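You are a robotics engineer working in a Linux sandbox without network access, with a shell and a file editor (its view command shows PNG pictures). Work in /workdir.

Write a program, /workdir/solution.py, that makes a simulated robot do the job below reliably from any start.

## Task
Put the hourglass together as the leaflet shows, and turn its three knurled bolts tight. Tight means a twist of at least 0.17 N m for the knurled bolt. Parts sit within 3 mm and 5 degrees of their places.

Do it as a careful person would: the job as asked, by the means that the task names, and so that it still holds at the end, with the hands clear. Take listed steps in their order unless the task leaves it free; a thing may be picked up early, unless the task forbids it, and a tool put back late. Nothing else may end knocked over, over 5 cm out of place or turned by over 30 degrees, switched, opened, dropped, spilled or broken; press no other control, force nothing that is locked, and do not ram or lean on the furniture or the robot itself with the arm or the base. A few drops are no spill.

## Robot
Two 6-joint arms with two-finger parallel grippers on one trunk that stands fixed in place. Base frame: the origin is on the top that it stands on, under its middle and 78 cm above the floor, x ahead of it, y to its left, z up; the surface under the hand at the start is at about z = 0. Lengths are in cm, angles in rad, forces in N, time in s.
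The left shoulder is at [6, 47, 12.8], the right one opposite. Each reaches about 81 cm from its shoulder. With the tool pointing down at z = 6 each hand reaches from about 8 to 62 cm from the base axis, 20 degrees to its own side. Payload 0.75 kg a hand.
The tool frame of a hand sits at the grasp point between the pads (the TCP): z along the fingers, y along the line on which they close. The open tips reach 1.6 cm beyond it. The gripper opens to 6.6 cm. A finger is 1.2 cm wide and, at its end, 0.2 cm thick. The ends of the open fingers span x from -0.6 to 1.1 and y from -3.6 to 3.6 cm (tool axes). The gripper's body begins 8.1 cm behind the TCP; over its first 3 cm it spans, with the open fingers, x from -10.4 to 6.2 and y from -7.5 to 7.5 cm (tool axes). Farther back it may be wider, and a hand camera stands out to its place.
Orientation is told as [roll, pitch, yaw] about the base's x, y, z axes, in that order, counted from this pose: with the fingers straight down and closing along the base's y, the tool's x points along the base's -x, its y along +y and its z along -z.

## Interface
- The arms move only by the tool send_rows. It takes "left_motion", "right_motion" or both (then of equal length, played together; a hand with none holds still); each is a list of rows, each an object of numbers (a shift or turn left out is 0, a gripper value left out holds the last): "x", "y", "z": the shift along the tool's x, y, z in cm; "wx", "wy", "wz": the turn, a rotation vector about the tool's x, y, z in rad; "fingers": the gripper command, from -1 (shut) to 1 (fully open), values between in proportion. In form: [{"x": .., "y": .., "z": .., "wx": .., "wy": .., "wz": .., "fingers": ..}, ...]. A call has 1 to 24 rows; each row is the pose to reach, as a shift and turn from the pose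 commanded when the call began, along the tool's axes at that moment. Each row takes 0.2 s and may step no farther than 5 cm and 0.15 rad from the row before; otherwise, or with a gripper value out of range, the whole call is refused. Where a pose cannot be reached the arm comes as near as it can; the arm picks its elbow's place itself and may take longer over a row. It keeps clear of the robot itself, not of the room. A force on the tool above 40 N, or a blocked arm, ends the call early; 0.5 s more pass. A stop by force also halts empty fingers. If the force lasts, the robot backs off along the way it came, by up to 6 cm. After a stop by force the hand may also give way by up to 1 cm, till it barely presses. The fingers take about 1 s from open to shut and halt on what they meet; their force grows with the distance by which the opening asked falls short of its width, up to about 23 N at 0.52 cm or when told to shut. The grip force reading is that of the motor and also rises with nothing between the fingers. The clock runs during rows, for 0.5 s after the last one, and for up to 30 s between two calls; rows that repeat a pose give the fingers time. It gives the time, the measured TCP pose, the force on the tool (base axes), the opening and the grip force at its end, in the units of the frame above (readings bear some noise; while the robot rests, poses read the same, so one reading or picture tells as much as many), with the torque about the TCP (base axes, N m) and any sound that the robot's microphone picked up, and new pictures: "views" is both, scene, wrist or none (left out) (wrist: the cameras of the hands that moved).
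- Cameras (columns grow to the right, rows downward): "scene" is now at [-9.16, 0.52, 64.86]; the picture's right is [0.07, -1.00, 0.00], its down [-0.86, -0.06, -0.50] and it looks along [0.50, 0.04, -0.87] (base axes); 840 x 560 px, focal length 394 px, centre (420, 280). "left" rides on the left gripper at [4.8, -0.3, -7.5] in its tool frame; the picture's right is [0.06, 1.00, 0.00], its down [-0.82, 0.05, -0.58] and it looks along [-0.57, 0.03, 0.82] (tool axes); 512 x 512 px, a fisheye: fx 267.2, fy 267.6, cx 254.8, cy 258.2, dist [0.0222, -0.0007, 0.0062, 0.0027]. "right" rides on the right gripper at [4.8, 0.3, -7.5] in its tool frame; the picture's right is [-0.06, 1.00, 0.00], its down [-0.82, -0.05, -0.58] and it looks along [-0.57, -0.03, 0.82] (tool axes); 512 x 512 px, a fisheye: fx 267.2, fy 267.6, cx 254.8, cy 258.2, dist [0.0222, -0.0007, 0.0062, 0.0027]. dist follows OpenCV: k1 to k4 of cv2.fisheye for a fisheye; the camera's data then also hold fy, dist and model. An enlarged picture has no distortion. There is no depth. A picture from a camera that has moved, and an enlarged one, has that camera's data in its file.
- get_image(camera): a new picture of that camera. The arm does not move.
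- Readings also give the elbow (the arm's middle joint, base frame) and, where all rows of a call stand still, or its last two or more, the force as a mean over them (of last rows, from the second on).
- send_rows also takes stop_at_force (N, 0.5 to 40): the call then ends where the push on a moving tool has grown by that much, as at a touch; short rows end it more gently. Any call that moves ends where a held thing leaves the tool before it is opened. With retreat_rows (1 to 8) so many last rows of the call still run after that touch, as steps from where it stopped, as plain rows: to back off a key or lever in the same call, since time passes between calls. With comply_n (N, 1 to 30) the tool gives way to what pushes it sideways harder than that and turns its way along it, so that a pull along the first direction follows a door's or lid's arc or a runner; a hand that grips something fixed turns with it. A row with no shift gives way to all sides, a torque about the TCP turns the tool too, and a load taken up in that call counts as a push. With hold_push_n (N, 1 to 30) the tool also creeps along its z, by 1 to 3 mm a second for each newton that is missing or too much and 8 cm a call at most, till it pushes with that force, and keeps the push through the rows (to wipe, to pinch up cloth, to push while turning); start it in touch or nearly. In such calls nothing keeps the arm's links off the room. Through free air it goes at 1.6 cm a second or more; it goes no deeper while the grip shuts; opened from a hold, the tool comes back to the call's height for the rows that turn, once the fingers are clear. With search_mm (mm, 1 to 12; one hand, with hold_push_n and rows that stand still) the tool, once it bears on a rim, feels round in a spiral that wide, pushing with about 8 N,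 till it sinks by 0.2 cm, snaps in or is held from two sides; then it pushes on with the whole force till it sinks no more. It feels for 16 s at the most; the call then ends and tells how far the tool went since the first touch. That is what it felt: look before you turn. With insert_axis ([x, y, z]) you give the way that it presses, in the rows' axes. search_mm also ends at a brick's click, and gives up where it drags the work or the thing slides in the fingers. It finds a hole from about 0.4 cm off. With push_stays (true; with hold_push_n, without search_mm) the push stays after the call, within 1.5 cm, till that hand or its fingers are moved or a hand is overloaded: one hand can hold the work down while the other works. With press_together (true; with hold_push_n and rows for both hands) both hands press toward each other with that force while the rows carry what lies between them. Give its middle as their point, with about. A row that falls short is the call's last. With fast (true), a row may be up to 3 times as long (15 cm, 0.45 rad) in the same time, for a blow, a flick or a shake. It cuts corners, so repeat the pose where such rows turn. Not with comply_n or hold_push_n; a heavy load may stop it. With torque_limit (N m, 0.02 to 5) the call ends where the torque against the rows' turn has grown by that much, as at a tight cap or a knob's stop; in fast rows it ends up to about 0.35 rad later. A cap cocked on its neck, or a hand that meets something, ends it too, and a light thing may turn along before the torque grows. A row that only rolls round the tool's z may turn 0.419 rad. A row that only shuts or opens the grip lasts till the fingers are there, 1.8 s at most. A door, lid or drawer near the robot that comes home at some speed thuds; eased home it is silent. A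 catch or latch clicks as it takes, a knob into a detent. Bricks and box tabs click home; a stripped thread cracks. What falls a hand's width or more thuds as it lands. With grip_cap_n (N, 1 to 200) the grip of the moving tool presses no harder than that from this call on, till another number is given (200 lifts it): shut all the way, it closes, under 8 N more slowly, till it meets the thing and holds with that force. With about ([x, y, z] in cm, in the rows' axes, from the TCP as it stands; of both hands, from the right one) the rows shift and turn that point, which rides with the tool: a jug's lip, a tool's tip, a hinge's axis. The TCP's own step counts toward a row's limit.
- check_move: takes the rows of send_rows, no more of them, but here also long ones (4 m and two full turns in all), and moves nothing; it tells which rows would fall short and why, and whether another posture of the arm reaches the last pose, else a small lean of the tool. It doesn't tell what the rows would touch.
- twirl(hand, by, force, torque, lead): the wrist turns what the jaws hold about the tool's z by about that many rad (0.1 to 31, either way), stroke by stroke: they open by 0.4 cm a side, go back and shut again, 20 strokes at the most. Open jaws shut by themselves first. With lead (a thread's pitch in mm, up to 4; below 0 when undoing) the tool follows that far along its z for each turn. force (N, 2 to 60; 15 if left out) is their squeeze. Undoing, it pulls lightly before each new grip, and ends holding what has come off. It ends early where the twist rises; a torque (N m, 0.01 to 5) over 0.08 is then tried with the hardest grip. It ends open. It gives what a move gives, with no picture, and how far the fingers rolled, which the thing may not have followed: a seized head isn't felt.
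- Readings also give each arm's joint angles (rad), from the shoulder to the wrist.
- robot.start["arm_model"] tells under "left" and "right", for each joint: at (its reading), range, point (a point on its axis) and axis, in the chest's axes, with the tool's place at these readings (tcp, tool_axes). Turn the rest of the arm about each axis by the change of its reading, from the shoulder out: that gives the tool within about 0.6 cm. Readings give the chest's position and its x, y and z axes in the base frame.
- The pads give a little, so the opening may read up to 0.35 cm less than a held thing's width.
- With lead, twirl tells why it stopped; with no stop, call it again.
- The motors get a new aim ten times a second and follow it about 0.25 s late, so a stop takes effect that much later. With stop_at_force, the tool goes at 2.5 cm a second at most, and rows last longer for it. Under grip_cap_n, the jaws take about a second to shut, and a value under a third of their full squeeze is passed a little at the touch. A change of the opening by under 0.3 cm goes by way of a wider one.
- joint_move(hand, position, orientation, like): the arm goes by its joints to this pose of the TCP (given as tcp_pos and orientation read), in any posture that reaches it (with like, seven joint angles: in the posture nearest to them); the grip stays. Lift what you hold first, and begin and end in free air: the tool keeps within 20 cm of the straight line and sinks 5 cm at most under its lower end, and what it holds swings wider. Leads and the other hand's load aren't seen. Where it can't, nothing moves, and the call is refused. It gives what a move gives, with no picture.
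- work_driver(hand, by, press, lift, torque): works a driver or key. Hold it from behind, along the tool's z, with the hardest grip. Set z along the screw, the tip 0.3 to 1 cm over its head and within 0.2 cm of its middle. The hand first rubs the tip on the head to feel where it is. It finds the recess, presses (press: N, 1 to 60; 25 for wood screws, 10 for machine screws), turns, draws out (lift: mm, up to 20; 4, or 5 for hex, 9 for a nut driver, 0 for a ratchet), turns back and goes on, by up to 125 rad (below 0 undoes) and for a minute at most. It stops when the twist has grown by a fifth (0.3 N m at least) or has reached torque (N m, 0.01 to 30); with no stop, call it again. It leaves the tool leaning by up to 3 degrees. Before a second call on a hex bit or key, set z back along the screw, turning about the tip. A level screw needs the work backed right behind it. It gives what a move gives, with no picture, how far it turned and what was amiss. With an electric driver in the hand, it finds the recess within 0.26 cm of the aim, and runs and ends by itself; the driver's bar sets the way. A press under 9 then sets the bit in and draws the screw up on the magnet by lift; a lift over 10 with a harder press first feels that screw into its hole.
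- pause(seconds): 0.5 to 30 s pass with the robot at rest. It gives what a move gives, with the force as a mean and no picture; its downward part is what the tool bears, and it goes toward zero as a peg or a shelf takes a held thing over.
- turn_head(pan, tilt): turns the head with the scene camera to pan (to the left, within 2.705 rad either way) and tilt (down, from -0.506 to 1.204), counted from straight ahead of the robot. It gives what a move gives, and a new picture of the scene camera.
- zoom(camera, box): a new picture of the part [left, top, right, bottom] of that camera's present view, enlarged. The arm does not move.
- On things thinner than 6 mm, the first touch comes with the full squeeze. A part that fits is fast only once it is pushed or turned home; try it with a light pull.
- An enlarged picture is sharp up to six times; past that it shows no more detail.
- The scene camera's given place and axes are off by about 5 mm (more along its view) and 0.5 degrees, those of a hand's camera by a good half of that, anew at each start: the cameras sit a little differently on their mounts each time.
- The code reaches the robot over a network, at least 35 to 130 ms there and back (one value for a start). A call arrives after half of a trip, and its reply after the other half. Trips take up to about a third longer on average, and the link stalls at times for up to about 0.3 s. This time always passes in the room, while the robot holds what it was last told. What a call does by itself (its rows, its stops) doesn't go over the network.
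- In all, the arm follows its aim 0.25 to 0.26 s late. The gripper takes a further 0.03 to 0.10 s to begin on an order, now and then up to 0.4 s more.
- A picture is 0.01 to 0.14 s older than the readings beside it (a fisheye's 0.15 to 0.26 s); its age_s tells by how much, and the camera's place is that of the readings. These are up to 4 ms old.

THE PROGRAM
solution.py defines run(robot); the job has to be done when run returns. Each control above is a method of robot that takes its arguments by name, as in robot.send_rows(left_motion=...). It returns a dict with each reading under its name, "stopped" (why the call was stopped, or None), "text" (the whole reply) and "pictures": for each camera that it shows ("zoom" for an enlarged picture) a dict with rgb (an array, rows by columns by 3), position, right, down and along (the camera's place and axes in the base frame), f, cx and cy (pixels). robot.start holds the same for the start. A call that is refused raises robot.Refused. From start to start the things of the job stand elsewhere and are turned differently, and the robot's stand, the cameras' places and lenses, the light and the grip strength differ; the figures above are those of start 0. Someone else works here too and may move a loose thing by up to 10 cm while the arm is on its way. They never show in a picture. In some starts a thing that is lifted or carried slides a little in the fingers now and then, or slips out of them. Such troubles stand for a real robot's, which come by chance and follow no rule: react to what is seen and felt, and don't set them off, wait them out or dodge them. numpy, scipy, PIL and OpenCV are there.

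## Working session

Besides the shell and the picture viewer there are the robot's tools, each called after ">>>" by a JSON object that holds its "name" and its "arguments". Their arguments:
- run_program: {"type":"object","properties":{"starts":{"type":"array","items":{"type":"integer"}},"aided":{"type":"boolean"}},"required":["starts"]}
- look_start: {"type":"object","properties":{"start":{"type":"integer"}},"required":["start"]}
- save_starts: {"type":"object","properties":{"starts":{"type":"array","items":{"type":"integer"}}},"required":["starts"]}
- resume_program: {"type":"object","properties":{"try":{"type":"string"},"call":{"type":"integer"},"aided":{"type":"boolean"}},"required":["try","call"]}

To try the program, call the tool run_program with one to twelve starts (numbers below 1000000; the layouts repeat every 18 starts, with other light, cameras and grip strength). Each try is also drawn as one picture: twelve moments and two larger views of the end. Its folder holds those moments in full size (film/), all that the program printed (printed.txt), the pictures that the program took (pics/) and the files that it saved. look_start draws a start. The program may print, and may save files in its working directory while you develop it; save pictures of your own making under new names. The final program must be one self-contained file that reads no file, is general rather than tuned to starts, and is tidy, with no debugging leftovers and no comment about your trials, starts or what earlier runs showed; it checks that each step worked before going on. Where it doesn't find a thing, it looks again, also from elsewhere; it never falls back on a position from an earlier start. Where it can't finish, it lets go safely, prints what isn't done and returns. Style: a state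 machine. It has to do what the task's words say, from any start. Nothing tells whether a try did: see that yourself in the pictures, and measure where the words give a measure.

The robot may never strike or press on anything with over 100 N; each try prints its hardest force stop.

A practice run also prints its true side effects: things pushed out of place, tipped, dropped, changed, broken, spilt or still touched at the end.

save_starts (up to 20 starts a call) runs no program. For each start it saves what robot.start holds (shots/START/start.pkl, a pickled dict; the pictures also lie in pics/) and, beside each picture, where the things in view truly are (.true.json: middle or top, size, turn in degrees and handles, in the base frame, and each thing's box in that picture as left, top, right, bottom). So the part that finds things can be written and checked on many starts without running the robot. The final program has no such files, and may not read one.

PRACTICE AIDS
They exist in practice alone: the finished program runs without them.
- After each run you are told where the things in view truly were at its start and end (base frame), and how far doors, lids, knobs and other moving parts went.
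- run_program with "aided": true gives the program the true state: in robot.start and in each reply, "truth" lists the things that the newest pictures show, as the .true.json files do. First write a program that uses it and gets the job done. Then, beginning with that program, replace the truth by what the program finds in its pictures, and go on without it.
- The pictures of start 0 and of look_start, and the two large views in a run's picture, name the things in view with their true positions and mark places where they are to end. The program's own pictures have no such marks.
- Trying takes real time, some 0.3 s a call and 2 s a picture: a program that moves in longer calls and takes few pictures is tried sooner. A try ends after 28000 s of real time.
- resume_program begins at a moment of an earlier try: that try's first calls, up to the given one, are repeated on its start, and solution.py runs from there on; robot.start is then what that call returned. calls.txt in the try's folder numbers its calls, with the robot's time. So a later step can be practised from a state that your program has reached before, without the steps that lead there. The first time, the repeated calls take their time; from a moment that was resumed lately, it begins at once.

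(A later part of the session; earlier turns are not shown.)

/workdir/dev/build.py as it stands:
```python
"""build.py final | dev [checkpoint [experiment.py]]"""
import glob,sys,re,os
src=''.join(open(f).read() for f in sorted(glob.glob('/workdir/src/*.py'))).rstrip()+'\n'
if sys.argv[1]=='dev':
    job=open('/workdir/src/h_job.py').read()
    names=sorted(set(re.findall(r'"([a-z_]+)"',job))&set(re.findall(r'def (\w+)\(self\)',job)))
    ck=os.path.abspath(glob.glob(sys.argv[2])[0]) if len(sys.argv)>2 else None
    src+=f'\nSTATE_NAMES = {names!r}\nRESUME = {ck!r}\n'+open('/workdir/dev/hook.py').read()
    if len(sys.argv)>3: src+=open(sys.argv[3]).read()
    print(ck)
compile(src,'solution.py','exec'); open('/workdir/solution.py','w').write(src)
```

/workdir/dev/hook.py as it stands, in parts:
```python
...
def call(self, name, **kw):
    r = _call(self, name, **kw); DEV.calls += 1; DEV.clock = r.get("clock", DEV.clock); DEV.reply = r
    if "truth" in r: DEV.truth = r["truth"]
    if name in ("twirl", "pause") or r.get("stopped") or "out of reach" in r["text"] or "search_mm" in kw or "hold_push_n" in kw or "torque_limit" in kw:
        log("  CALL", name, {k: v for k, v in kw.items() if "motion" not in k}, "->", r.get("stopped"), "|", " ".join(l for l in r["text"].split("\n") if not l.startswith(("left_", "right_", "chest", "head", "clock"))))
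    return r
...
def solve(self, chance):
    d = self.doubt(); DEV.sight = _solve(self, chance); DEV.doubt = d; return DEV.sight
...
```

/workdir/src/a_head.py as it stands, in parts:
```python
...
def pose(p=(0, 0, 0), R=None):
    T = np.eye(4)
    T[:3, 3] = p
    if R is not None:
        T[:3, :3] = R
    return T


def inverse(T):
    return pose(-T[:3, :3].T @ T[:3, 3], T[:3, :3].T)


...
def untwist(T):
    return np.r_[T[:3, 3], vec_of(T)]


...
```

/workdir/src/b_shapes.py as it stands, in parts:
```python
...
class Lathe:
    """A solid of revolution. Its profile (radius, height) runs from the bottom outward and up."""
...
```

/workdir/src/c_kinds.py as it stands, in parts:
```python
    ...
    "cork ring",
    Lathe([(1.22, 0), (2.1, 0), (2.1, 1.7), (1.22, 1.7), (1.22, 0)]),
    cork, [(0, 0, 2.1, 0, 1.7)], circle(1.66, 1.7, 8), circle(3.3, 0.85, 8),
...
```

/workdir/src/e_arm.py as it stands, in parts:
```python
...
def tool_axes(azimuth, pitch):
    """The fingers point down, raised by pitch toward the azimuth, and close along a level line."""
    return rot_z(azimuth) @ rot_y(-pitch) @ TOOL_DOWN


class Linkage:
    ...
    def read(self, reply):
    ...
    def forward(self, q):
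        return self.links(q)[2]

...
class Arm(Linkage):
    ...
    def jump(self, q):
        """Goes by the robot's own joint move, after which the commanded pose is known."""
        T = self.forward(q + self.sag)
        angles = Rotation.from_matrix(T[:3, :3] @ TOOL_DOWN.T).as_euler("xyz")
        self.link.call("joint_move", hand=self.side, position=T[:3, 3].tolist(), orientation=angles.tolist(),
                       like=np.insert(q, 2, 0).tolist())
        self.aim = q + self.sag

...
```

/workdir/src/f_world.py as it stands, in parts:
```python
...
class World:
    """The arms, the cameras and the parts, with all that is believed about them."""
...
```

View /tmp/a.png

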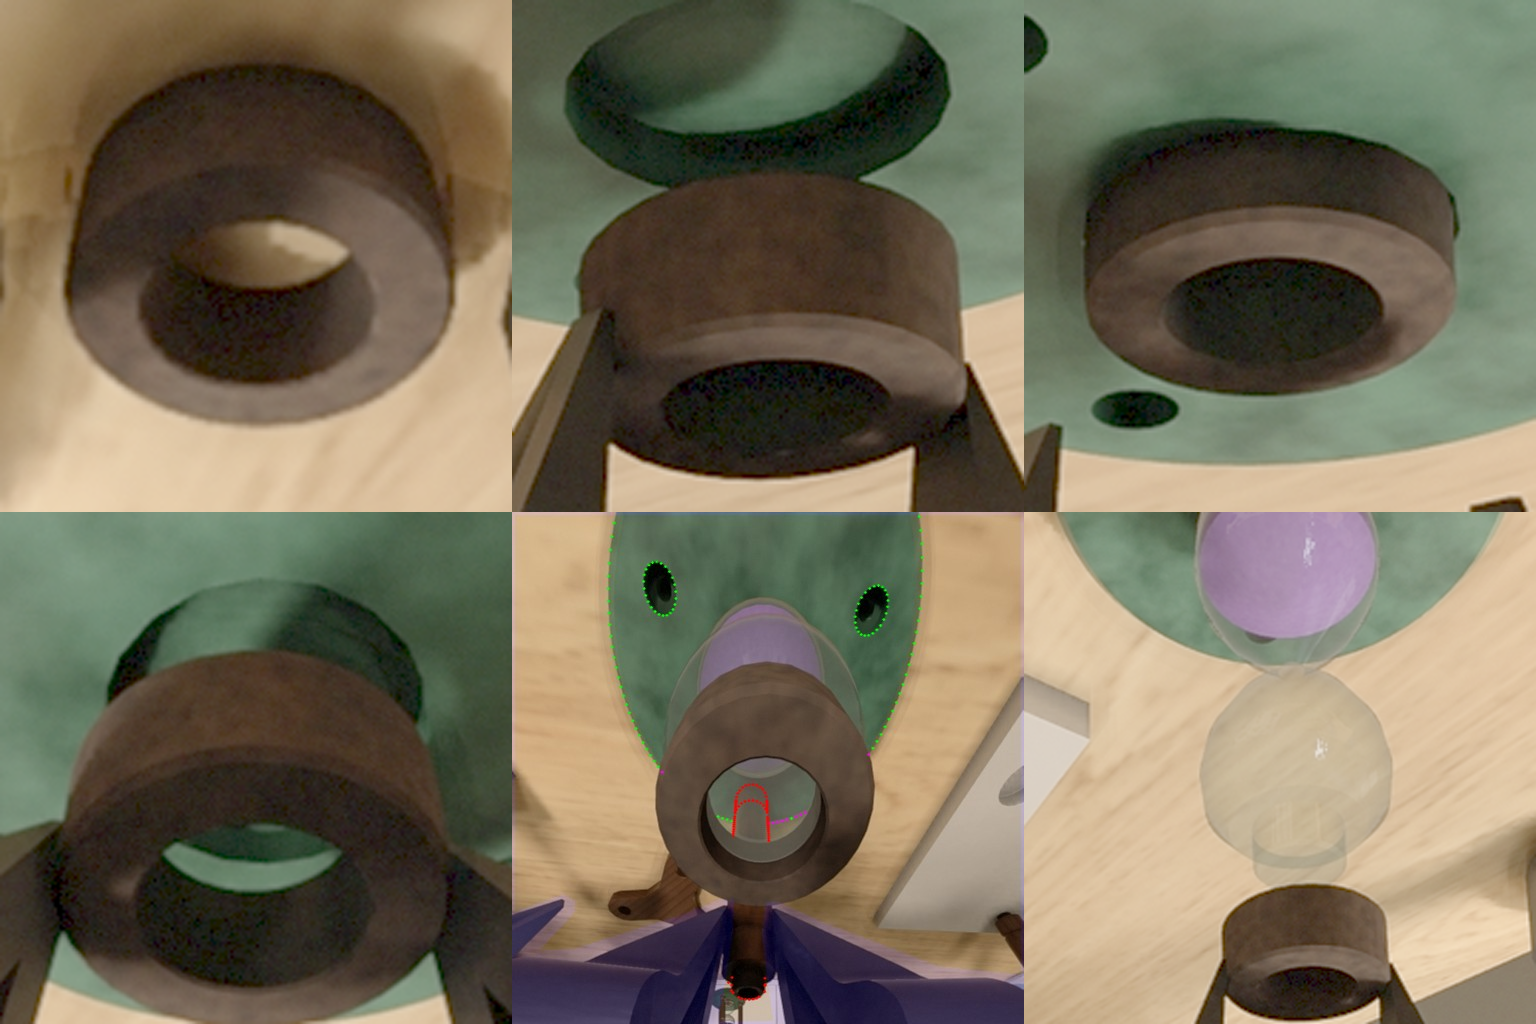

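```bash
cd /workdir; python3 - <<'E'
p='src/c_kinds.py'; s=open(p).read()
s=s.replace("Lathe([(1.22, 0), (2.1, 0), (2.1, 1.7), (1.22, 1.7), (1.22, 0)])","Lathe([(1.23, 0), (1.98, 0), (2.1, 0.12), (2.1, 1.58), (1.98, 1.7), (1.23, 1.7), (1.23, 0)])")
open(p,'w').write(s)
E
cat > dev/x_fric.py <<'E'

def _run(robot):
    w = World(robot); data = []
    for arm in w.arms: arm.jump(arm.home)
    def go(aims, hold=2, tag=""):
        kw = {}
        for arm, aim in zip(w.arms, aims):
            back = inverse(arm.forward(arm.aim)); n = int(np.abs(aim - arm.aim).sum() / 0.11) + 1
            seq = list(np.linspace(arm.aim, aim, n + 1)[1:]) + [aim] * hold
            kw[arm.side + "_motion"] = [dict(zip(("x", "y", "z", "wx", "wy", "wz"), untwist(back @ arm.forward(a)).tolist())) for a in seq]
        r = w.link.call("send_rows", **kw)
        for arm, aim in zip(w.arms, aims): arm.aim = aim
        data.append((tag, r["clock"], [a.aim.copy() for a in w.arms], [a.q.copy() for a in w.arms], [a.force for a in w.arms]))
    A = np.array([16, 48, 28, 16, 20, 16]) * 1e-3; rng = np.random.default_rng(1)
    for r_, z, pitch in ((22, 22, .2), (32, 21, .3), (42, 21, .3), (52, 21, .45), (62, 22, .7), (50, 32, .55)):
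        a = w.arms[1]; az = 0.25
        q0 = a.solve(pose(a.shoulder * [1, 1, 0] + [r_ * math.cos(az), r_ * math.sin(az), z], tool_axes(az + .3, pitch)))
        mid = (a.aim + q0) / 2; go([mid, mid], 0, "big"); go([q0 - 2 * A] * 2, 2, "big"); go([q0 + A] * 2, 2, "big")
        go([q0 + A] * 2, 2, "hold"); go([q0 + A] * 2, 10, "hold")
        for s in list(np.linspace(1, -1, 9)[1:]) + list(np.linspace(-1, 1, 9)[1:]): go([q0 + s * A] * 2, 2, "stair")
        for i in range(10):
            d = A * rng.uniform(-1, 1, 6); go([q0 + d] * 2, 2, "rand")
    pickle.dump(data, open("fric.pkl", "wb"))
E
python3 - <<'E'
p='/workdir/dev/build.py'; s=open(p).read()
s=s.replace("if len(sys.argv)>2 else None","if len(sys.argv)>2 and sys.argv[2]!='-' else None"); open(p,'w').write(s)
E
python3 dev/build.py dev - dev/x_fric.py
```

```text
None
```

>>> {"name": "run_program", "arguments": {"starts": [0,8], "aided": true}}

```text
start 0: the program ran to its end; ended at 251 s after 188 calls; force stops 0; side effects: none; picture: runs/008_start0/film.png
truly, at the start (base frame, cm): hourglass base middle [28.3, -5.4, 1.3], turned -87.0 degrees; dark cork ring middle [8.9, 7.6, 0.9], turned -57.0 degrees; dark cork ring middle [38.9, 26.8, 0.9], turned -47.0 degrees; sand glass middle [16.8, 27.3, 5.6], turned -3.0 degrees; walnut pillar middle [28.7, 18.1, 8.2], turned -86.0 degrees; walnut pillar middle [34.6, 18.5, 8.2], turned -86.0 degrees; walnut pillar middle [40.6, 18.9, 8.2], turned -86.0 degrees; three-armed top plate middle [45.0, -10.7, 0.6], turned -49.0 degrees; knurled bolt middle [21.6, -27.3, 8.5], turned -74.0 degrees; knurled bolt middle [27.3, -25.7, 8.5], turned -74.0 degrees; knurled bolt middle [33.1, -24.1, 8.5], turned -74.0 degrees; bolt block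 middle [27.2, -25.7, 2.0], turned -74.0 degrees; peg board middle [34.9, 14.5, 2.0], turned -86.0 degrees; rolled green yoga mat middle [52.5, -38.8, 6.1], its own corners [[83.0, -35.7, 5.6], [22.0, -35.7, 5.5], [22.0, -50.2, 6.1], [83.0, -50.2, 6.2]], 11% lying open; leaflet middle [67.4, -4.1, 13.3], turned -82.0 degrees
truly, at the end (base frame, cm): hourglass base middle [28.3, -5.4, 1.3], turned -87.0 degrees; dark cork ring middle [8.9, 7.6, 0.9], turned -57.0 degrees; dark cork ring middle [38.9, 26.8, 0.9], turned -47.0 degrees; sand glass middle [16.8, 27.3, 5.6], turned -3.0 degrees; walnut pillar middle [28.7, 18.1, 8.2], turned -86.0 degrees; walnut pillar middle [34.6, 18.5, 8.2], turned -86.0 degrees; walnut pillar middle [40.6, 18.9, 8.2], turned -86.0 degrees; three-armed top plate middle [45.0, -10.7, 0.6], turned -49.0 degrees; knurled bolt middle [21.6, -27.3, 8.5], turned -74.0 degrees; knurled bolt middle [27.3, -25.7, 8.5], turned -74.0 degrees; knurled bolt middle [33.1, -24.1, 8.5], turned -74.0 degrees; rolled green yoga mat middle [52.5, -38.8, 6.1], its own corners [[83.0, -35.7, 5.6], [22.0, -35.7, 5.5], [22.0, -50.2, 6.1], [83.0, -50.2, 6.2]], 11% lying open; hand towel middle [54.1, 47.0, 0.3], its own corners [[29.7, 61.5, 0.4], [29.5, 33.8, 0.4], [77.7, 33.1, 0.4], [77.9, 60.7, 0.3]], 100% lying open; leaflet middle [67.4, -4.1, 13.3], turned -82.0 degrees; bolt block middle [27.2, -25.7, 2.0], turned -74.0 degrees; cork yoga block middle [47.0, -65.0, 3.8], turned -2.0 degrees
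calls 188 clock 250.5 cpu 1

start 8: the program ran to its end; ended at 252 s after 188 calls; force stops 0; side effects: none; picture: runs/008_start8/film.png
truly, at the start (base frame, cm): hourglass base middle [28.6, -1.1, 1.3], turned -87.0 degrees; dark cork ring middle [15.6, 20.4, 0.9], turned -53.0 degrees; dark cork ring middle [30.3, 29.4, 0.9], turned 88.0 degrees; sand glass middle [16.4, -2.7, 5.6], turned -83.0 degrees; walnut pillar middle [25.4, 20.7, 8.2], turned -95.0 degrees; walnut pillar middle [31.4, 20.2, 8.2], turned -95.0 degrees; walnut pillar middle [37.4, 19.7, 8.2], turned -95.0 degrees; three-armed top plate middle [48.4, 0.5, 0.6], turned -16.0 degrees; knurled bolt middle [19.6, -17.0, 8.5], turned -78.0 degrees; knurled bolt middle [25.5, -15.7, 8.5], turned -78.0 degrees; knurled bolt middle [31.4, -14.5, 8.5], turned -78.0 degrees; bolt block middle [25.4, -15.6, 2.0], turned -78.0 degrees; peg board middle [31.1, 16.2, 2.0], turned -95.0 degrees; hand towel middle [54.1, 52.0, 0.3], its own corners [[29.7, 66.5, 0.4], [29.5, 38.8, 0.4], [77.7, 38.1, 0.4], [77.9, 65.7, 0.3]], 100% lying open; rolled green yoga mat middle [52.5, -33.8, 6.1], its own corners [[83.0, -30.7, 5.6], [22.0, -30.7, 5.5], [22.0, -45.2, 6.1], [83.0, -45.2, 6.2]], 11% lying open; leaflet middle [68.5, 1.2, 13.3], turned -91.0 degrees
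truly, at the end (base frame, cm): hourglass base middle [28.6, -1.1, 1.3], turned -87.0 degrees; dark cork ring middle [15.6, 20.4, 0.9], turned -53.0 degrees; dark cork ring middle [30.3, 29.4, 0.9], turned 88.0 degrees; sand glass middle [16.4, -2.7, 5.6], turned -83.0 degrees; walnut pillar middle [25.4, 20.7, 8.2], turned -95.0 degrees; walnut pillar middle [31.4, 20.2, 8.2], turned -95.0 degrees; walnut pillar middle [37.4, 19.7, 8.2], turned -95.0 degrees; three-armed top plate middle [48.4, 0.5, 0.6], turned -16.0 degrees; knurled bolt middle [19.6, -17.0, 8.5], turned -78.0 degrees; knurled bolt middle [25.5, -15.7, 8.5], turned -78.0 degrees; knurled bolt middle [31.4, -14.5, 8.5], turned -78.0 degrees; rolled green yoga mat middle [52.5, -33.8, 6.1], its own corners [[83.0, -30.7, 5.6], [22.0, -30.7, 5.5], [22.0, -45.2, 6.1], [83.0, -45.2, 6.2]], 11% lying open; hand towel middle [54.1, 52.0, 0.3], its own corners [[29.7, 66.5, 0.4], [29.5, 38.8, 0.4], [77.7, 38.1, 0.4], [77.9, 65.7, 0.3]], 100% lying open; cork yoga block middle [47.0, -60.0, 3.8], turned -2.0 degrees; cork yoga block middle [72.0, -60.0, 3.8], turned 1.0 degrees; leaflet middle [68.5, 1.2, 13.3], turned -91.0 degrees
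calls 188 clock 252.2 cpu 1
```

```bash
cd /workdir; ls; ls src dev runs; wc -l src/*.py
```

```text
dev
pics
runs
shots
solution.py
src
start0
dev:
build.py
draw.py
dv.py
e1.py
e2.py
e3.py
e4.py
hook.py
mont.py
ov.py
rect.py
x_fric.py
xkin.py
xlib.py

runs:
002_start0
003_start0
004_start0
005_start0
005_start1
005_start3
005_start8
006_start0
007_start0
007_start8
008_start0
008_start8

src:
a_head.py
b_shapes.py
c_fit.py
c_kinds.py
d_belief.py
e_arm.py
f_world.py
g_plan.py
h_job.py
  110 src/a_head.py
  161 src/b_shapes.py
  229 src/c_fit.py
   71 src/c_kinds.py
  118 src/d_belief.py
  224 src/e_arm.py
  189 src/f_world.py
  172 src/g_plan.py
  191 src/h_job.py
 1465 total
```

```bash
cd /workdir; cat src/a_head.py src/b_shapes.py src/c_fit.py
```

```text
"""Assembles the hourglass: cork ring, sand glass, cork ring, three pillars, top plate, three bolts.

Parts are found in the scene camera and located by fitting their outlines to the pictures of the
scene camera and the hand cameras. A state machine runs through the leaflet's steps; each step is
checked before the next one begins. Lengths are in cm, angles in rad.
"""
import copy
import itertools
import math
from collections import namedtuple

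import cv2
import numpy as np
from scipy.spatial.transform import Rotation

UP = np.array([0.0, 0.0, 1.0])


# ---------------------------------------------------------------------------- rigid motions

def rot_x(a):
    c, s = math.cos(a), math.sin(a)
    return np.array([[1, 0, 0], [0, c, -s], [0, s, c]])


def rot_y(a):
    c, s = math.cos(a), math.sin(a)
    return np.array([[c, 0, s], [0, 1, 0], [-s, 0, c]])


def rot_z(a):
    c, s = math.cos(a), math.sin(a)
    return np.array([[c, -s, 0], [s, c, 0], [0, 0, 1]])


def rot_vec(w):
    return cv2.Rodrigues(np.array(w, float))[0]


def vec_of(R):
    return Rotation.from_matrix(R[:3, :3]).as_rotvec()


def pose(p=(0, 0, 0), R=None):
    T = np.eye(4)
    T[:3, 3] = p
    if R is not None:
        T[:3, :3] = R
    return T


def inverse(T):
    return pose(-T[:3, :3].T @ T[:3, 3], T[:3, :3].T)


def apply(T, P):
    return np.asarray(P, float) @ T[:3, :3].T + T[:3, 3]


def shifted(T, d):
    return pose(T[:3, 3] + d, T[:3, :3])


def twist(x):
    """The small motion with shift x[:3] and rotation vector x[3:]."""
    return pose(x[:3], rot_vec(x[3:6]))


def untwist(T):
    return np.r_[T[:3, 3], vec_of(T)]


def norm(v):
    return float(np.linalg.norm(v))


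def unit(v):
    return v / np.maximum(np.linalg.norm(v, axis=-1, keepdims=True), 1e-12)


def wrap(a, period=2 * math.pi):
    return (a + period / 2) % period - period / 2


def turn_onto(a, b):
    """The shortest rotation that takes direction a to direction b."""
    axis = np.cross(a, b)
    return rot_vec(unit(axis) * math.atan2(norm(axis), a @ b))


def lean(T):
    return math.acos(np.clip(T[2, 2], -1, 1))


def heading(T):
    return math.atan2(T[1, 0], T[0, 0])

def ramp(value, zero, one):
    return np.clip((value - zero) / (one - zero), 0, 1)


def circle(radius, height, count):
    return [(radius * math.cos(a), radius * math.sin(a), height)
            for a in np.linspace(0, 2 * math.pi, count, False)]


class Trouble(Exception):
    """Something did not go as expected; the state machine decides what to do about it."""



# ---------------------------------------------------------------------------- shapes of the parts

OUTLINE, CREASE, HOLE, CLEAR = 0, 1, 2, 3


class Lathe:
    """A solid of revolution. Its profile (radius, height) runs from the bottom outward and up."""

    def __init__(self, profile, creases=(), holes=(), skip=(), spacing=0.2):
        self.profile = np.array(profile, float)
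        step = unit(np.diff(self.profile, axis=0))
        self.normals = np.c_[step[:, 1], -step[:, 0]]
        self.creases, self.holes, self.skip, self.spacing = creases, holes, skip, spacing
        self.radius = self.profile[:, 0].max()
        self.height = self.profile[:, 1].max()

    def edges(self, eye):
        """Edge points seen from eye, with their tangents, outward directions and kinds."""
        found = []
        closed = np.allclose(self.profile[0], self.profile[-1])
        count = len(self.normals)
        for i in range(0 if closed else 1, count):
            r, z = self.profile[i]
            a, b = self.normals[i - 1], self.normals[i]
            if i in self.skip or a[0] * b[1] - a[1] * b[0] < 1e-6:
                continue
            phi = np.linspace(0, 2 * math.pi, max(20, int(2 * math.pi * r / self.spacing)), False)
            out = np.c_[np.cos(phi), np.sin(phi), 0 * phi]
            reach, rise = out @ eye - r, eye[2] - z
            front_a, front_b = a[0] * reach + a[1] * rise > 0, b[0] * reach + b[1] * rise > 0
            keep = front_a != front_b
            kind = np.where(keep, OUTLINE, CREASE)
            side = out * (a[0] + b[0]) + UP * (a[1] + b[1])
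            if i in self.holes:
                kind, side = kind * 0 + HOLE, -out
            if i in self.creases or i in self.holes:
                keep = front_a | front_b
            found.append(np.c_[out * r + UP * z, np.cross(UP, out), side, kind][keep])
        rho, toward = math.hypot(eye[0], eye[1]), math.atan2(eye[1], eye[0])
        for (r0, z0), (r1, z1), n in zip(self.profile, self.profile[1:], self.normals):
            if n[0] < 0.2:
                continue
            c = (r0 - n[1] * (eye[2] - z0) / n[0]) / max(rho, 1e-6)
            steps = int(math.hypot(r1 - r0, z1 - z0) / self.spacing)
            if abs(c) >= 1 or steps < 1:
                continue
            t = (np.arange(steps)[:, None] + 0.5) / steps
            for phi in (toward + math.acos(c), toward - math.acos(c)):
                out = np.array([math.cos(phi), math.sin(phi), 0])
                a, b = out * r0 + UP * z0, out * r1 + UP * z1
                rest = np.r_[unit(b - a), out * n[0] + UP * n[1], OUTLINE]
                found.append(np.c_[a + t * (b - a), np.tile(rest, (steps, 1))])
        return np.vstack(found)

    def hides(self, P, eye):
        """Which of the points P the solid hides from eye."""
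        d = unit(eye - P)
        far = np.linalg.norm(eye - P, axis=1)
        hidden = np.zeros(len(P), bool)
        dd, pd, pp = (d[:, :2] ** 2).sum(1), (P[:, :2] * d[:, :2]).sum(1), (P[:, :2] ** 2).sum(1)
        with np.errstate(divide="ignore", invalid="ignore"):
            for (r0, z0), (r1, z1) in zip(self.profile, self.profile[1:]):
                if abs(z1 - z0) < 1e-6:
                    t = (z0 - P[:, 2]) / d[:, 2]
                    rr = pp + 2 * t * pd + t * t * dd
                    hidden |= (t > 0.05) & (t < far) & ((rr - r0 * r0) * (rr - r1 * r1) < 0)
                    continue
                k = (r1 - r0) / (z1 - z0)
                r, dr = r0 + k * (P[:, 2] - z0), k * d[:, 2]
                a, b, c = dd - dr * dr, pd - r * dr, pp - r * r
                root = np.sqrt(b * b - a * c)
                for t in ((-b - root) / a, (-b + root) / a):
                    z = P[:, 2] + t * d[:, 2]
                    hidden |= (t > 0.05) & (t < far) & ((z - z0) * (z - z1) < 0)
        return hidden


class Prism:
    """A flat polygon, counter-clockwise, raised to a height."""

    def __init__(self, corners, height, spacing=0.25):
        self.corners, self.height = np.array(corners, float), height
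        self.sides = np.roll(self.corners, -1, axis=0) - self.corners
        rows = []
        for a, side in zip(self.corners, self.sides):
            steps = max(1, round(norm(side) / spacing))
            for t in (np.arange(steps) + 0.5) / steps:
                along = unit(side)
                rows.append([*(a + t * side), 0, *along, 0, along[1], -along[0], 0, OUTLINE])
        self.rim = np.array(rows)

    def edges(self, eye):
        facing = ((eye - self.rim[:, :3]) * self.rim[:, 6:9]).sum(1) > 0
        top, bottom = self.rim.copy(), self.rim.copy()
        top[:, 2], top[:, 8], bottom[:, 8] = self.height, 1, -1
        return np.vstack([top[facing != (eye[2] > self.height)], bottom[facing != (eye[2] < 0)]])

    def hides(self, P, eye):
        d = eye - P
        rel = self.corners[None] - P[:, None, :2]
        with np.errstate(divide="ignore", invalid="ignore"):
            det = d[:, None, 0] * self.sides[:, 1] - d[:, None, 1] * self.sides[:, 0]
            t = (rel[..., 0] * self.sides[:, 1] - rel[..., 1] * self.sides[:, 0]) / det
            s = (rel[..., 0] * d[:, None, 1] - rel[..., 1] * d[:, None, 0]) / det
            z = P[:, None, 2] + t * d[:, None, 2]
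            crossing = (s >= 0) & (s < 1)
            hidden = (crossing & (t > 0.003) & (t < 1) & (z > 0) & (z < self.height)).any(1)
            for level in (0, self.height):
                at = (level - P[:, 2]) / d[:, 2]
                inside = (crossing & (t > at[:, None])).sum(1) % 2 == 1
                hidden |= inside & (at > 0.003) & (at < 1)
        return hidden


class Drilled:
    """A solid with three holes in its top, on the circle of the pillars."""

    def __init__(self, solid, hole_radius):
        self.solid, self.height = solid, solid.height
        phi = np.linspace(0, 2 * math.pi, 24, False)
        out = np.c_[np.cos(phi), np.sin(phi), 0 * phi]
        self.rims = np.vstack([np.c_[seat + UP * self.height + out * hole_radius, np.cross(UP, out),
                                     -out, 0 * phi + HOLE] for seat in SEATS])

    def edges(self, eye):
        return np.vstack([self.solid.edges(eye), self.rims[:len(self.rims) * int(eye[2] > self.height)]])

    def hides(self, P, eye):
        return self.solid.hides(P, eye)


class Vessel:
    """A clear solid with an opaque filling."""

    def __init__(self, wall, filling):
        self.wall, self.filling, self.height = wall, filling, wall.height

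    def edges(self, eye):
        wall = self.wall.edges(eye)
        wall = wall[~self.wall.hides(wall[:, :3] + 0.02 * unit(wall[:, 6:9]), eye)]
        wall[:, 9] = CLEAR
        return np.vstack([self.filling.edges(eye), wall])

    def hides(self, P, eye):
        return self.filling.hides(P, eye)


def mirrored(half, height):
    return half + [(r, height - z) for r, z in reversed(half) if z < height / 2]


def threefold(points):
    return np.vstack([np.array(points) @ rot_z(k * THIRD).T for k in range(3)])


THIRD = 2 * math.pi / 3
SEAT_RADIUS = 4.61
SEATS = threefold([(SEAT_RADIUS, 0, 0)])


# ---------------------------------------------------------------------------- pictures and materials

CONTRAST = np.array([[1 / 3, 1, 0], [1 / 3, -1, 0.8], [1 / 3, 0, -0.8]], np.float32)
TONES = np.array([[1 / 3, 1, 0], [1 / 3, -1, 1], [1 / 3, 0, -1]], np.float32)


def tone(rgb):
    """Brightness, redness and yellowness on a logarithmic scale."""
    return np.log(rgb + np.float32(10)) @ TONES


# How much a tone, taken relative to the table's, looks like a material.

def marble(t):
    return ramp(t[..., 1], -0.2, -0.36)


def walnut(t):
    return ramp(t[..., 1], 0.07, 0.17) * ramp(t[..., 0], -0.3, -0.6) * ramp(t[..., 2], 0.8, 0.55)


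def cork(t):
    return ramp(t[..., 0], -0.5, -0.85) * ramp(t[..., 1], -0.2, -0.07) * ramp(t[..., 2], 0.65, 0.45)


def brass(t):
    return ramp(t[..., 2] - 0.7 * np.abs(t[..., 1]), 0.2, 0.5)


def sand(t):
    return ramp(t[..., 2] - t[..., 1], -0.28, -0.5)


class View:
    """One picture with its lens. Points are given in the camera's own frame."""

    def __init__(self, picture, table_tone=0.0):
        self.rgb, self.table_tone = picture["rgb"], table_tone
        self.given = pose(picture["position"], Rotation.from_matrix(
            np.array([picture["right"], picture["down"], picture["along"]]).T).as_matrix())
        self.focal = np.array([picture["f"], picture.get("fy", picture["f"])], float)
        self.centre = np.array([picture["cx"], picture["cy"]], float) - 0.5
        self.dist = picture.get("dist")
        self.size = np.array(self.rgb.shape[1::-1])
        self.smooth = cv2.GaussianBlur(self.rgb.astype(np.float32), (0, 0), 0.8)
        self.clear = np.zeros(self.rgb.shape[:2], np.uint8)
        self.clear[3:-3, 3:-3] = 1
        if self.dist is not None:
            self.clear &= cv2.circle(0 * self.clear, tuple(int(c) for c in self.centre), 282, 1, -1)

    def bend(self, theta):
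        square, (k1, k2, k3, k4) = theta * theta, self.dist
        return theta * (1 + square * (k1 + square * (k2 + square * (k3 + square * k4))))

    def project(self, C):
        if self.dist is None:
            return self.centre + self.focal * C[..., :2] / np.maximum(C[..., 2:], 1e-3)
        r = np.maximum(np.hypot(C[..., :1], C[..., 1:2]), 1e-9)
        return self.centre + self.focal * C[..., :2] / r * self.bend(np.arctan2(r, C[..., 2:]))

    def blank(self, C):
        """Takes the convex body with these corners out of the picture."""
        C = C[C[:, 2] > 0.3]
        if len(C) > 2:
            outline = cv2.convexHull(np.clip(self.project(C), -9000, 9000).astype(np.int32))
            cv2.fillConvexPoly(self.clear, outline, 0)

    def shows(self, U):
        at = np.clip(U, 0, self.size - 1).astype(int)
        return self.clear[at[..., 1], at[..., 0]] > 0

    def tones(self, rgb):
        return tone(rgb) - self.table_tone

    def mask(self, material):
        return material(self.tones(self.smooth)).astype(np.float32)


def sample(image, U):
    U = U.astype(np.float32)
    return cv2.remap(image, U[..., 0], U[..., 1], cv2.INTER_LINEAR, borderMode=cv2.BORDER_REPLICATE)


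def edge_score(inner, outer, sort, material):
    """How much a change from the inner to the outer tone looks like this sort of edge of the material."""
    change = outer - inner
    size = np.linalg.norm(change * np.float32([1, 2.5, 2]), axis=-1)
    size = np.where(sort == HOLE, np.maximum(-1.5 * change[..., 0], 0.5 * size), size)
    size = np.where(sort == CLEAR, 2 * size, size)
    inside, outside = material(inner), material(outer)
    suits = np.where(sort == OUTLINE, (0.2 + 0.8 * inside) * (1 - 0.5 * outside), 0.2 + 0.6 * inside)
    return np.tanh(np.maximum(size - 0.04, 0) / 0.4) * np.where(sort == CLEAR, 0.7, suits)


# ---------------------------------------------------------------------------- outline fitting

class Trace:
    """The edges of one body that show in one picture, and where the picture has edges near them."""

    def __init__(self, view, kind, T, hidden):
        self.view, self.material = view, kind.material
        eye = inverse(T)[:3, 3]
        rows = kind.shape.edges(eye)
        C = apply(T, rows[:, :3])
        seen = view.shows(view.project(C)) & (C[:, 2] > 1)
        seen &= ~kind.shape.hides(rows[:, :3] + 0.02 * unit(rows[:, 6:9]), eye) & ~hidden(C)
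        rows, C = rows[seen], C[seen]
        self.points, self.sort, self.start, self.count = rows[:, :3], rows[:, 9], view.project(C), len(rows)
        self.along = unit(view.project(C + 0.01 * rows[:, 3:6] @ T[:3, :3].T) - self.start)
        normal = np.c_[self.along[:, 1], -self.along[:, 0]]
        outward = view.project(C + 0.01 * rows[:, 6:9] @ T[:3, :3].T) - self.start
        self.normal = normal * np.where((normal * outward).sum(1) < 0, -1, 1)[:, None]

    def scan(self, reach):
        span = int(reach) + 5
        steps = np.arange(-span, span + 1.0)
        line = self.start[:, None] + steps[None, :, None] * self.normal[:, None]
        colours = sum(sample(self.view.smooth, line + s * self.along[:, None]) for s in (-1.2, 0, 1.2)) / 3
        size = np.linalg.norm((colours[:, 2:] - colours[:, :-2]) @ CONTRAST, axis=-1)
        left, mid, right = size[:, 1:-3], size[:, 2:-2], size[:, 3:-1]
        tones = self.view.tones(colours)
        score = edge_score(tones[:, 1:-5], tones[:, 5:-1], self.sort[:, None], self.material)
        self.peak = np.where((mid > left) & (mid >= right) & self.view.shows(line[:, 3:-3]), score, 0)
        nudge = 0.5 * (right - left) / np.maximum(2 * mid - left - right, 1e-6)
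        self.offset = steps[3:-3] + np.clip(nudge, -0.5, 0.5)

    def moved(self, T):
        """How far each edge point lies along its normal when the body is at T."""
        return ((self.view.project(apply(T, self.points)) - self.start) * self.normal).sum(1)

    def match(self, at, width):
        """The likeliest picture edge for each point, and the trust in it."""
        score = self.peak * np.exp(-0.5 * ((self.offset - at[:, None]) / width) ** 2)
        best = score.argmax(1)[:, None]
        top = np.take_along_axis(score, best, 1)[:, 0]
        return np.take_along_axis(self.offset, best, 1)[:, 0], top / (top + 0.25)


class Sight:
    """One part in one picture: expected at a pose in the camera's frame, within a covariance.

    Its offset from that pose is a shift and a turn about the part's middle.
    """

    def __init__(self, view, kind, expected, spread, blockers):
        self.view, self.kind, self.expected, self.spread = view, kind, expected, spread
        self.blockers = [(shape, inverse(T)) for shape, T in blockers]
        self.offset, self.settled, self.support, self.surprise = np.zeros(6), spread, 0.0, 0.0
        self.trace = self.traced()

    def place(self, offset):
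        return self.expected @ twist(offset) @ pose(-self.kind.middle)

    def hidden(self, C):
        hidden = np.zeros(len(C), bool)
        for shape, back in self.blockers:
            hidden |= shape.hides(apply(back, C), back[:3, 3])
        return hidden

    def traced(self):
        trace = Trace(self.view, self.kind, self.place(self.offset), self.hidden)
        trace.slopes = np.array([trace.moved(self.place(self.offset + d)) * 1e3 for d in 1e-3 * np.eye(6)]).T
        return trace

    def doubt(self):
        """How many pixels the edges may lie from where they are expected."""
        return math.sqrt(((self.trace.slopes @ self.spread) * self.trace.slopes).sum(1).mean())

    def search(self, chance):
        """Draws poses, ever closer to those in which the outline encloses the part's material."""
        trace = self.trace
        use = np.flatnonzero(trace.sort == OUTLINE if (trace.sort == OUTLINE).sum() > 30 else trace.sort <= CREASE)
        if len(use) < 8:
            return
        use = use[::len(use) // 70 + 1]
        root, mask = np.linalg.cholesky(self.spread), self.view.mask(self.kind.material)
        points, normal, pixels = trace.points[use] - self.kind.middle, trace.normal[use], trace.slopes[use] @ root
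        mean, scatter = np.zeros(6), 1.4 * np.eye(6)
        for _ in range(6):
            blur = float(np.clip(0.2 * norm(pixels @ scatter) / math.sqrt(len(use)), 1.2, 12))
            Z = mean + chance.standard_normal((600, 6)) @ scatter.T
            D = Z @ root.T
            P = points @ Rotation.from_rotvec(D[:, 3:]).as_matrix().transpose(0, 2, 1) + D[:, None, :3]
            U, soft = self.view.project(apply(self.expected, P)), cv2.GaussianBlur(mask, (0, 0), blur)
            contrast = sample(soft, U - 1.3 * blur * normal) - sample(soft, U + 1.3 * blur * normal)
            best = Z[np.argsort(0.002 * (Z ** 2).sum(1) - contrast.mean(1))[:25]]
            mean = best[:8].mean(0)
            scatter = np.linalg.cholesky(np.cov(best.T) + 0.1 * scatter @ scatter.T)
        self.offset = root @ mean

    def refine(self, widest):
        """Lays the part's edges on the picture's edges, looking for them ever closer by."""
        prior, finest = np.linalg.inv(self.spread), max(1.0, 0.0012 * self.view.focal[0])
        for width in np.geomspace(max(widest, 1.5 * finest), finest, 5):
            trace = self.trace = self.traced()
            if not trace.count:
                return
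            trace.scan(2.5 * width)
            step = np.zeros(6)
            for shrink in (1, 0.7, 0.5):
                at = trace.slopes @ step
                target, trust = trace.match(at, width)
                scale = max(0.6 * width * shrink, 0.5 * finest)
                weight = trust / (1 + ((target - at) / scale) ** 2) / (2 * scale) ** 2
                self.settled = np.linalg.inv(prior + trace.slopes.T @ (trace.slopes * weight[:, None]))
                pull = trace.slopes.T @ (weight * (target - at)) - prior @ (self.offset + step)
                step = step + self.settled @ pull
            self.offset = self.offset + step
        self.support = float(np.mean((trust > 0.4) & (np.abs(target - at) < 1.3 * finest)))
        self.surprise = math.sqrt(self.offset @ prior @ self.offset)

    def solve(self, chance):
        """Fits from the expected pose and, if that is in doubt, from the best pose of a search too."""
        doubt, focal = self.doubt(), self.view.focal[0]
        self.refine(min(1.5 * doubt, 0.012 * focal))
        if doubt > 0.004 * focal and (self.support < 0.8 or doubt > 0.015 * focal):
            rival = copy.copy(self)
            rival.offset, rival.support = np.zeros(6), 0.0
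            rival.trace = rival.traced()
            rival.search(chance)
            rival.refine(min(doubt, 0.008 * focal))
            if rival.merit() > self.merit():
                return rival
        return self

    def merit(self):
        return self.support * min(self.trace.count, 60) / 60 - 0.003 * self.surprise ** 2
```

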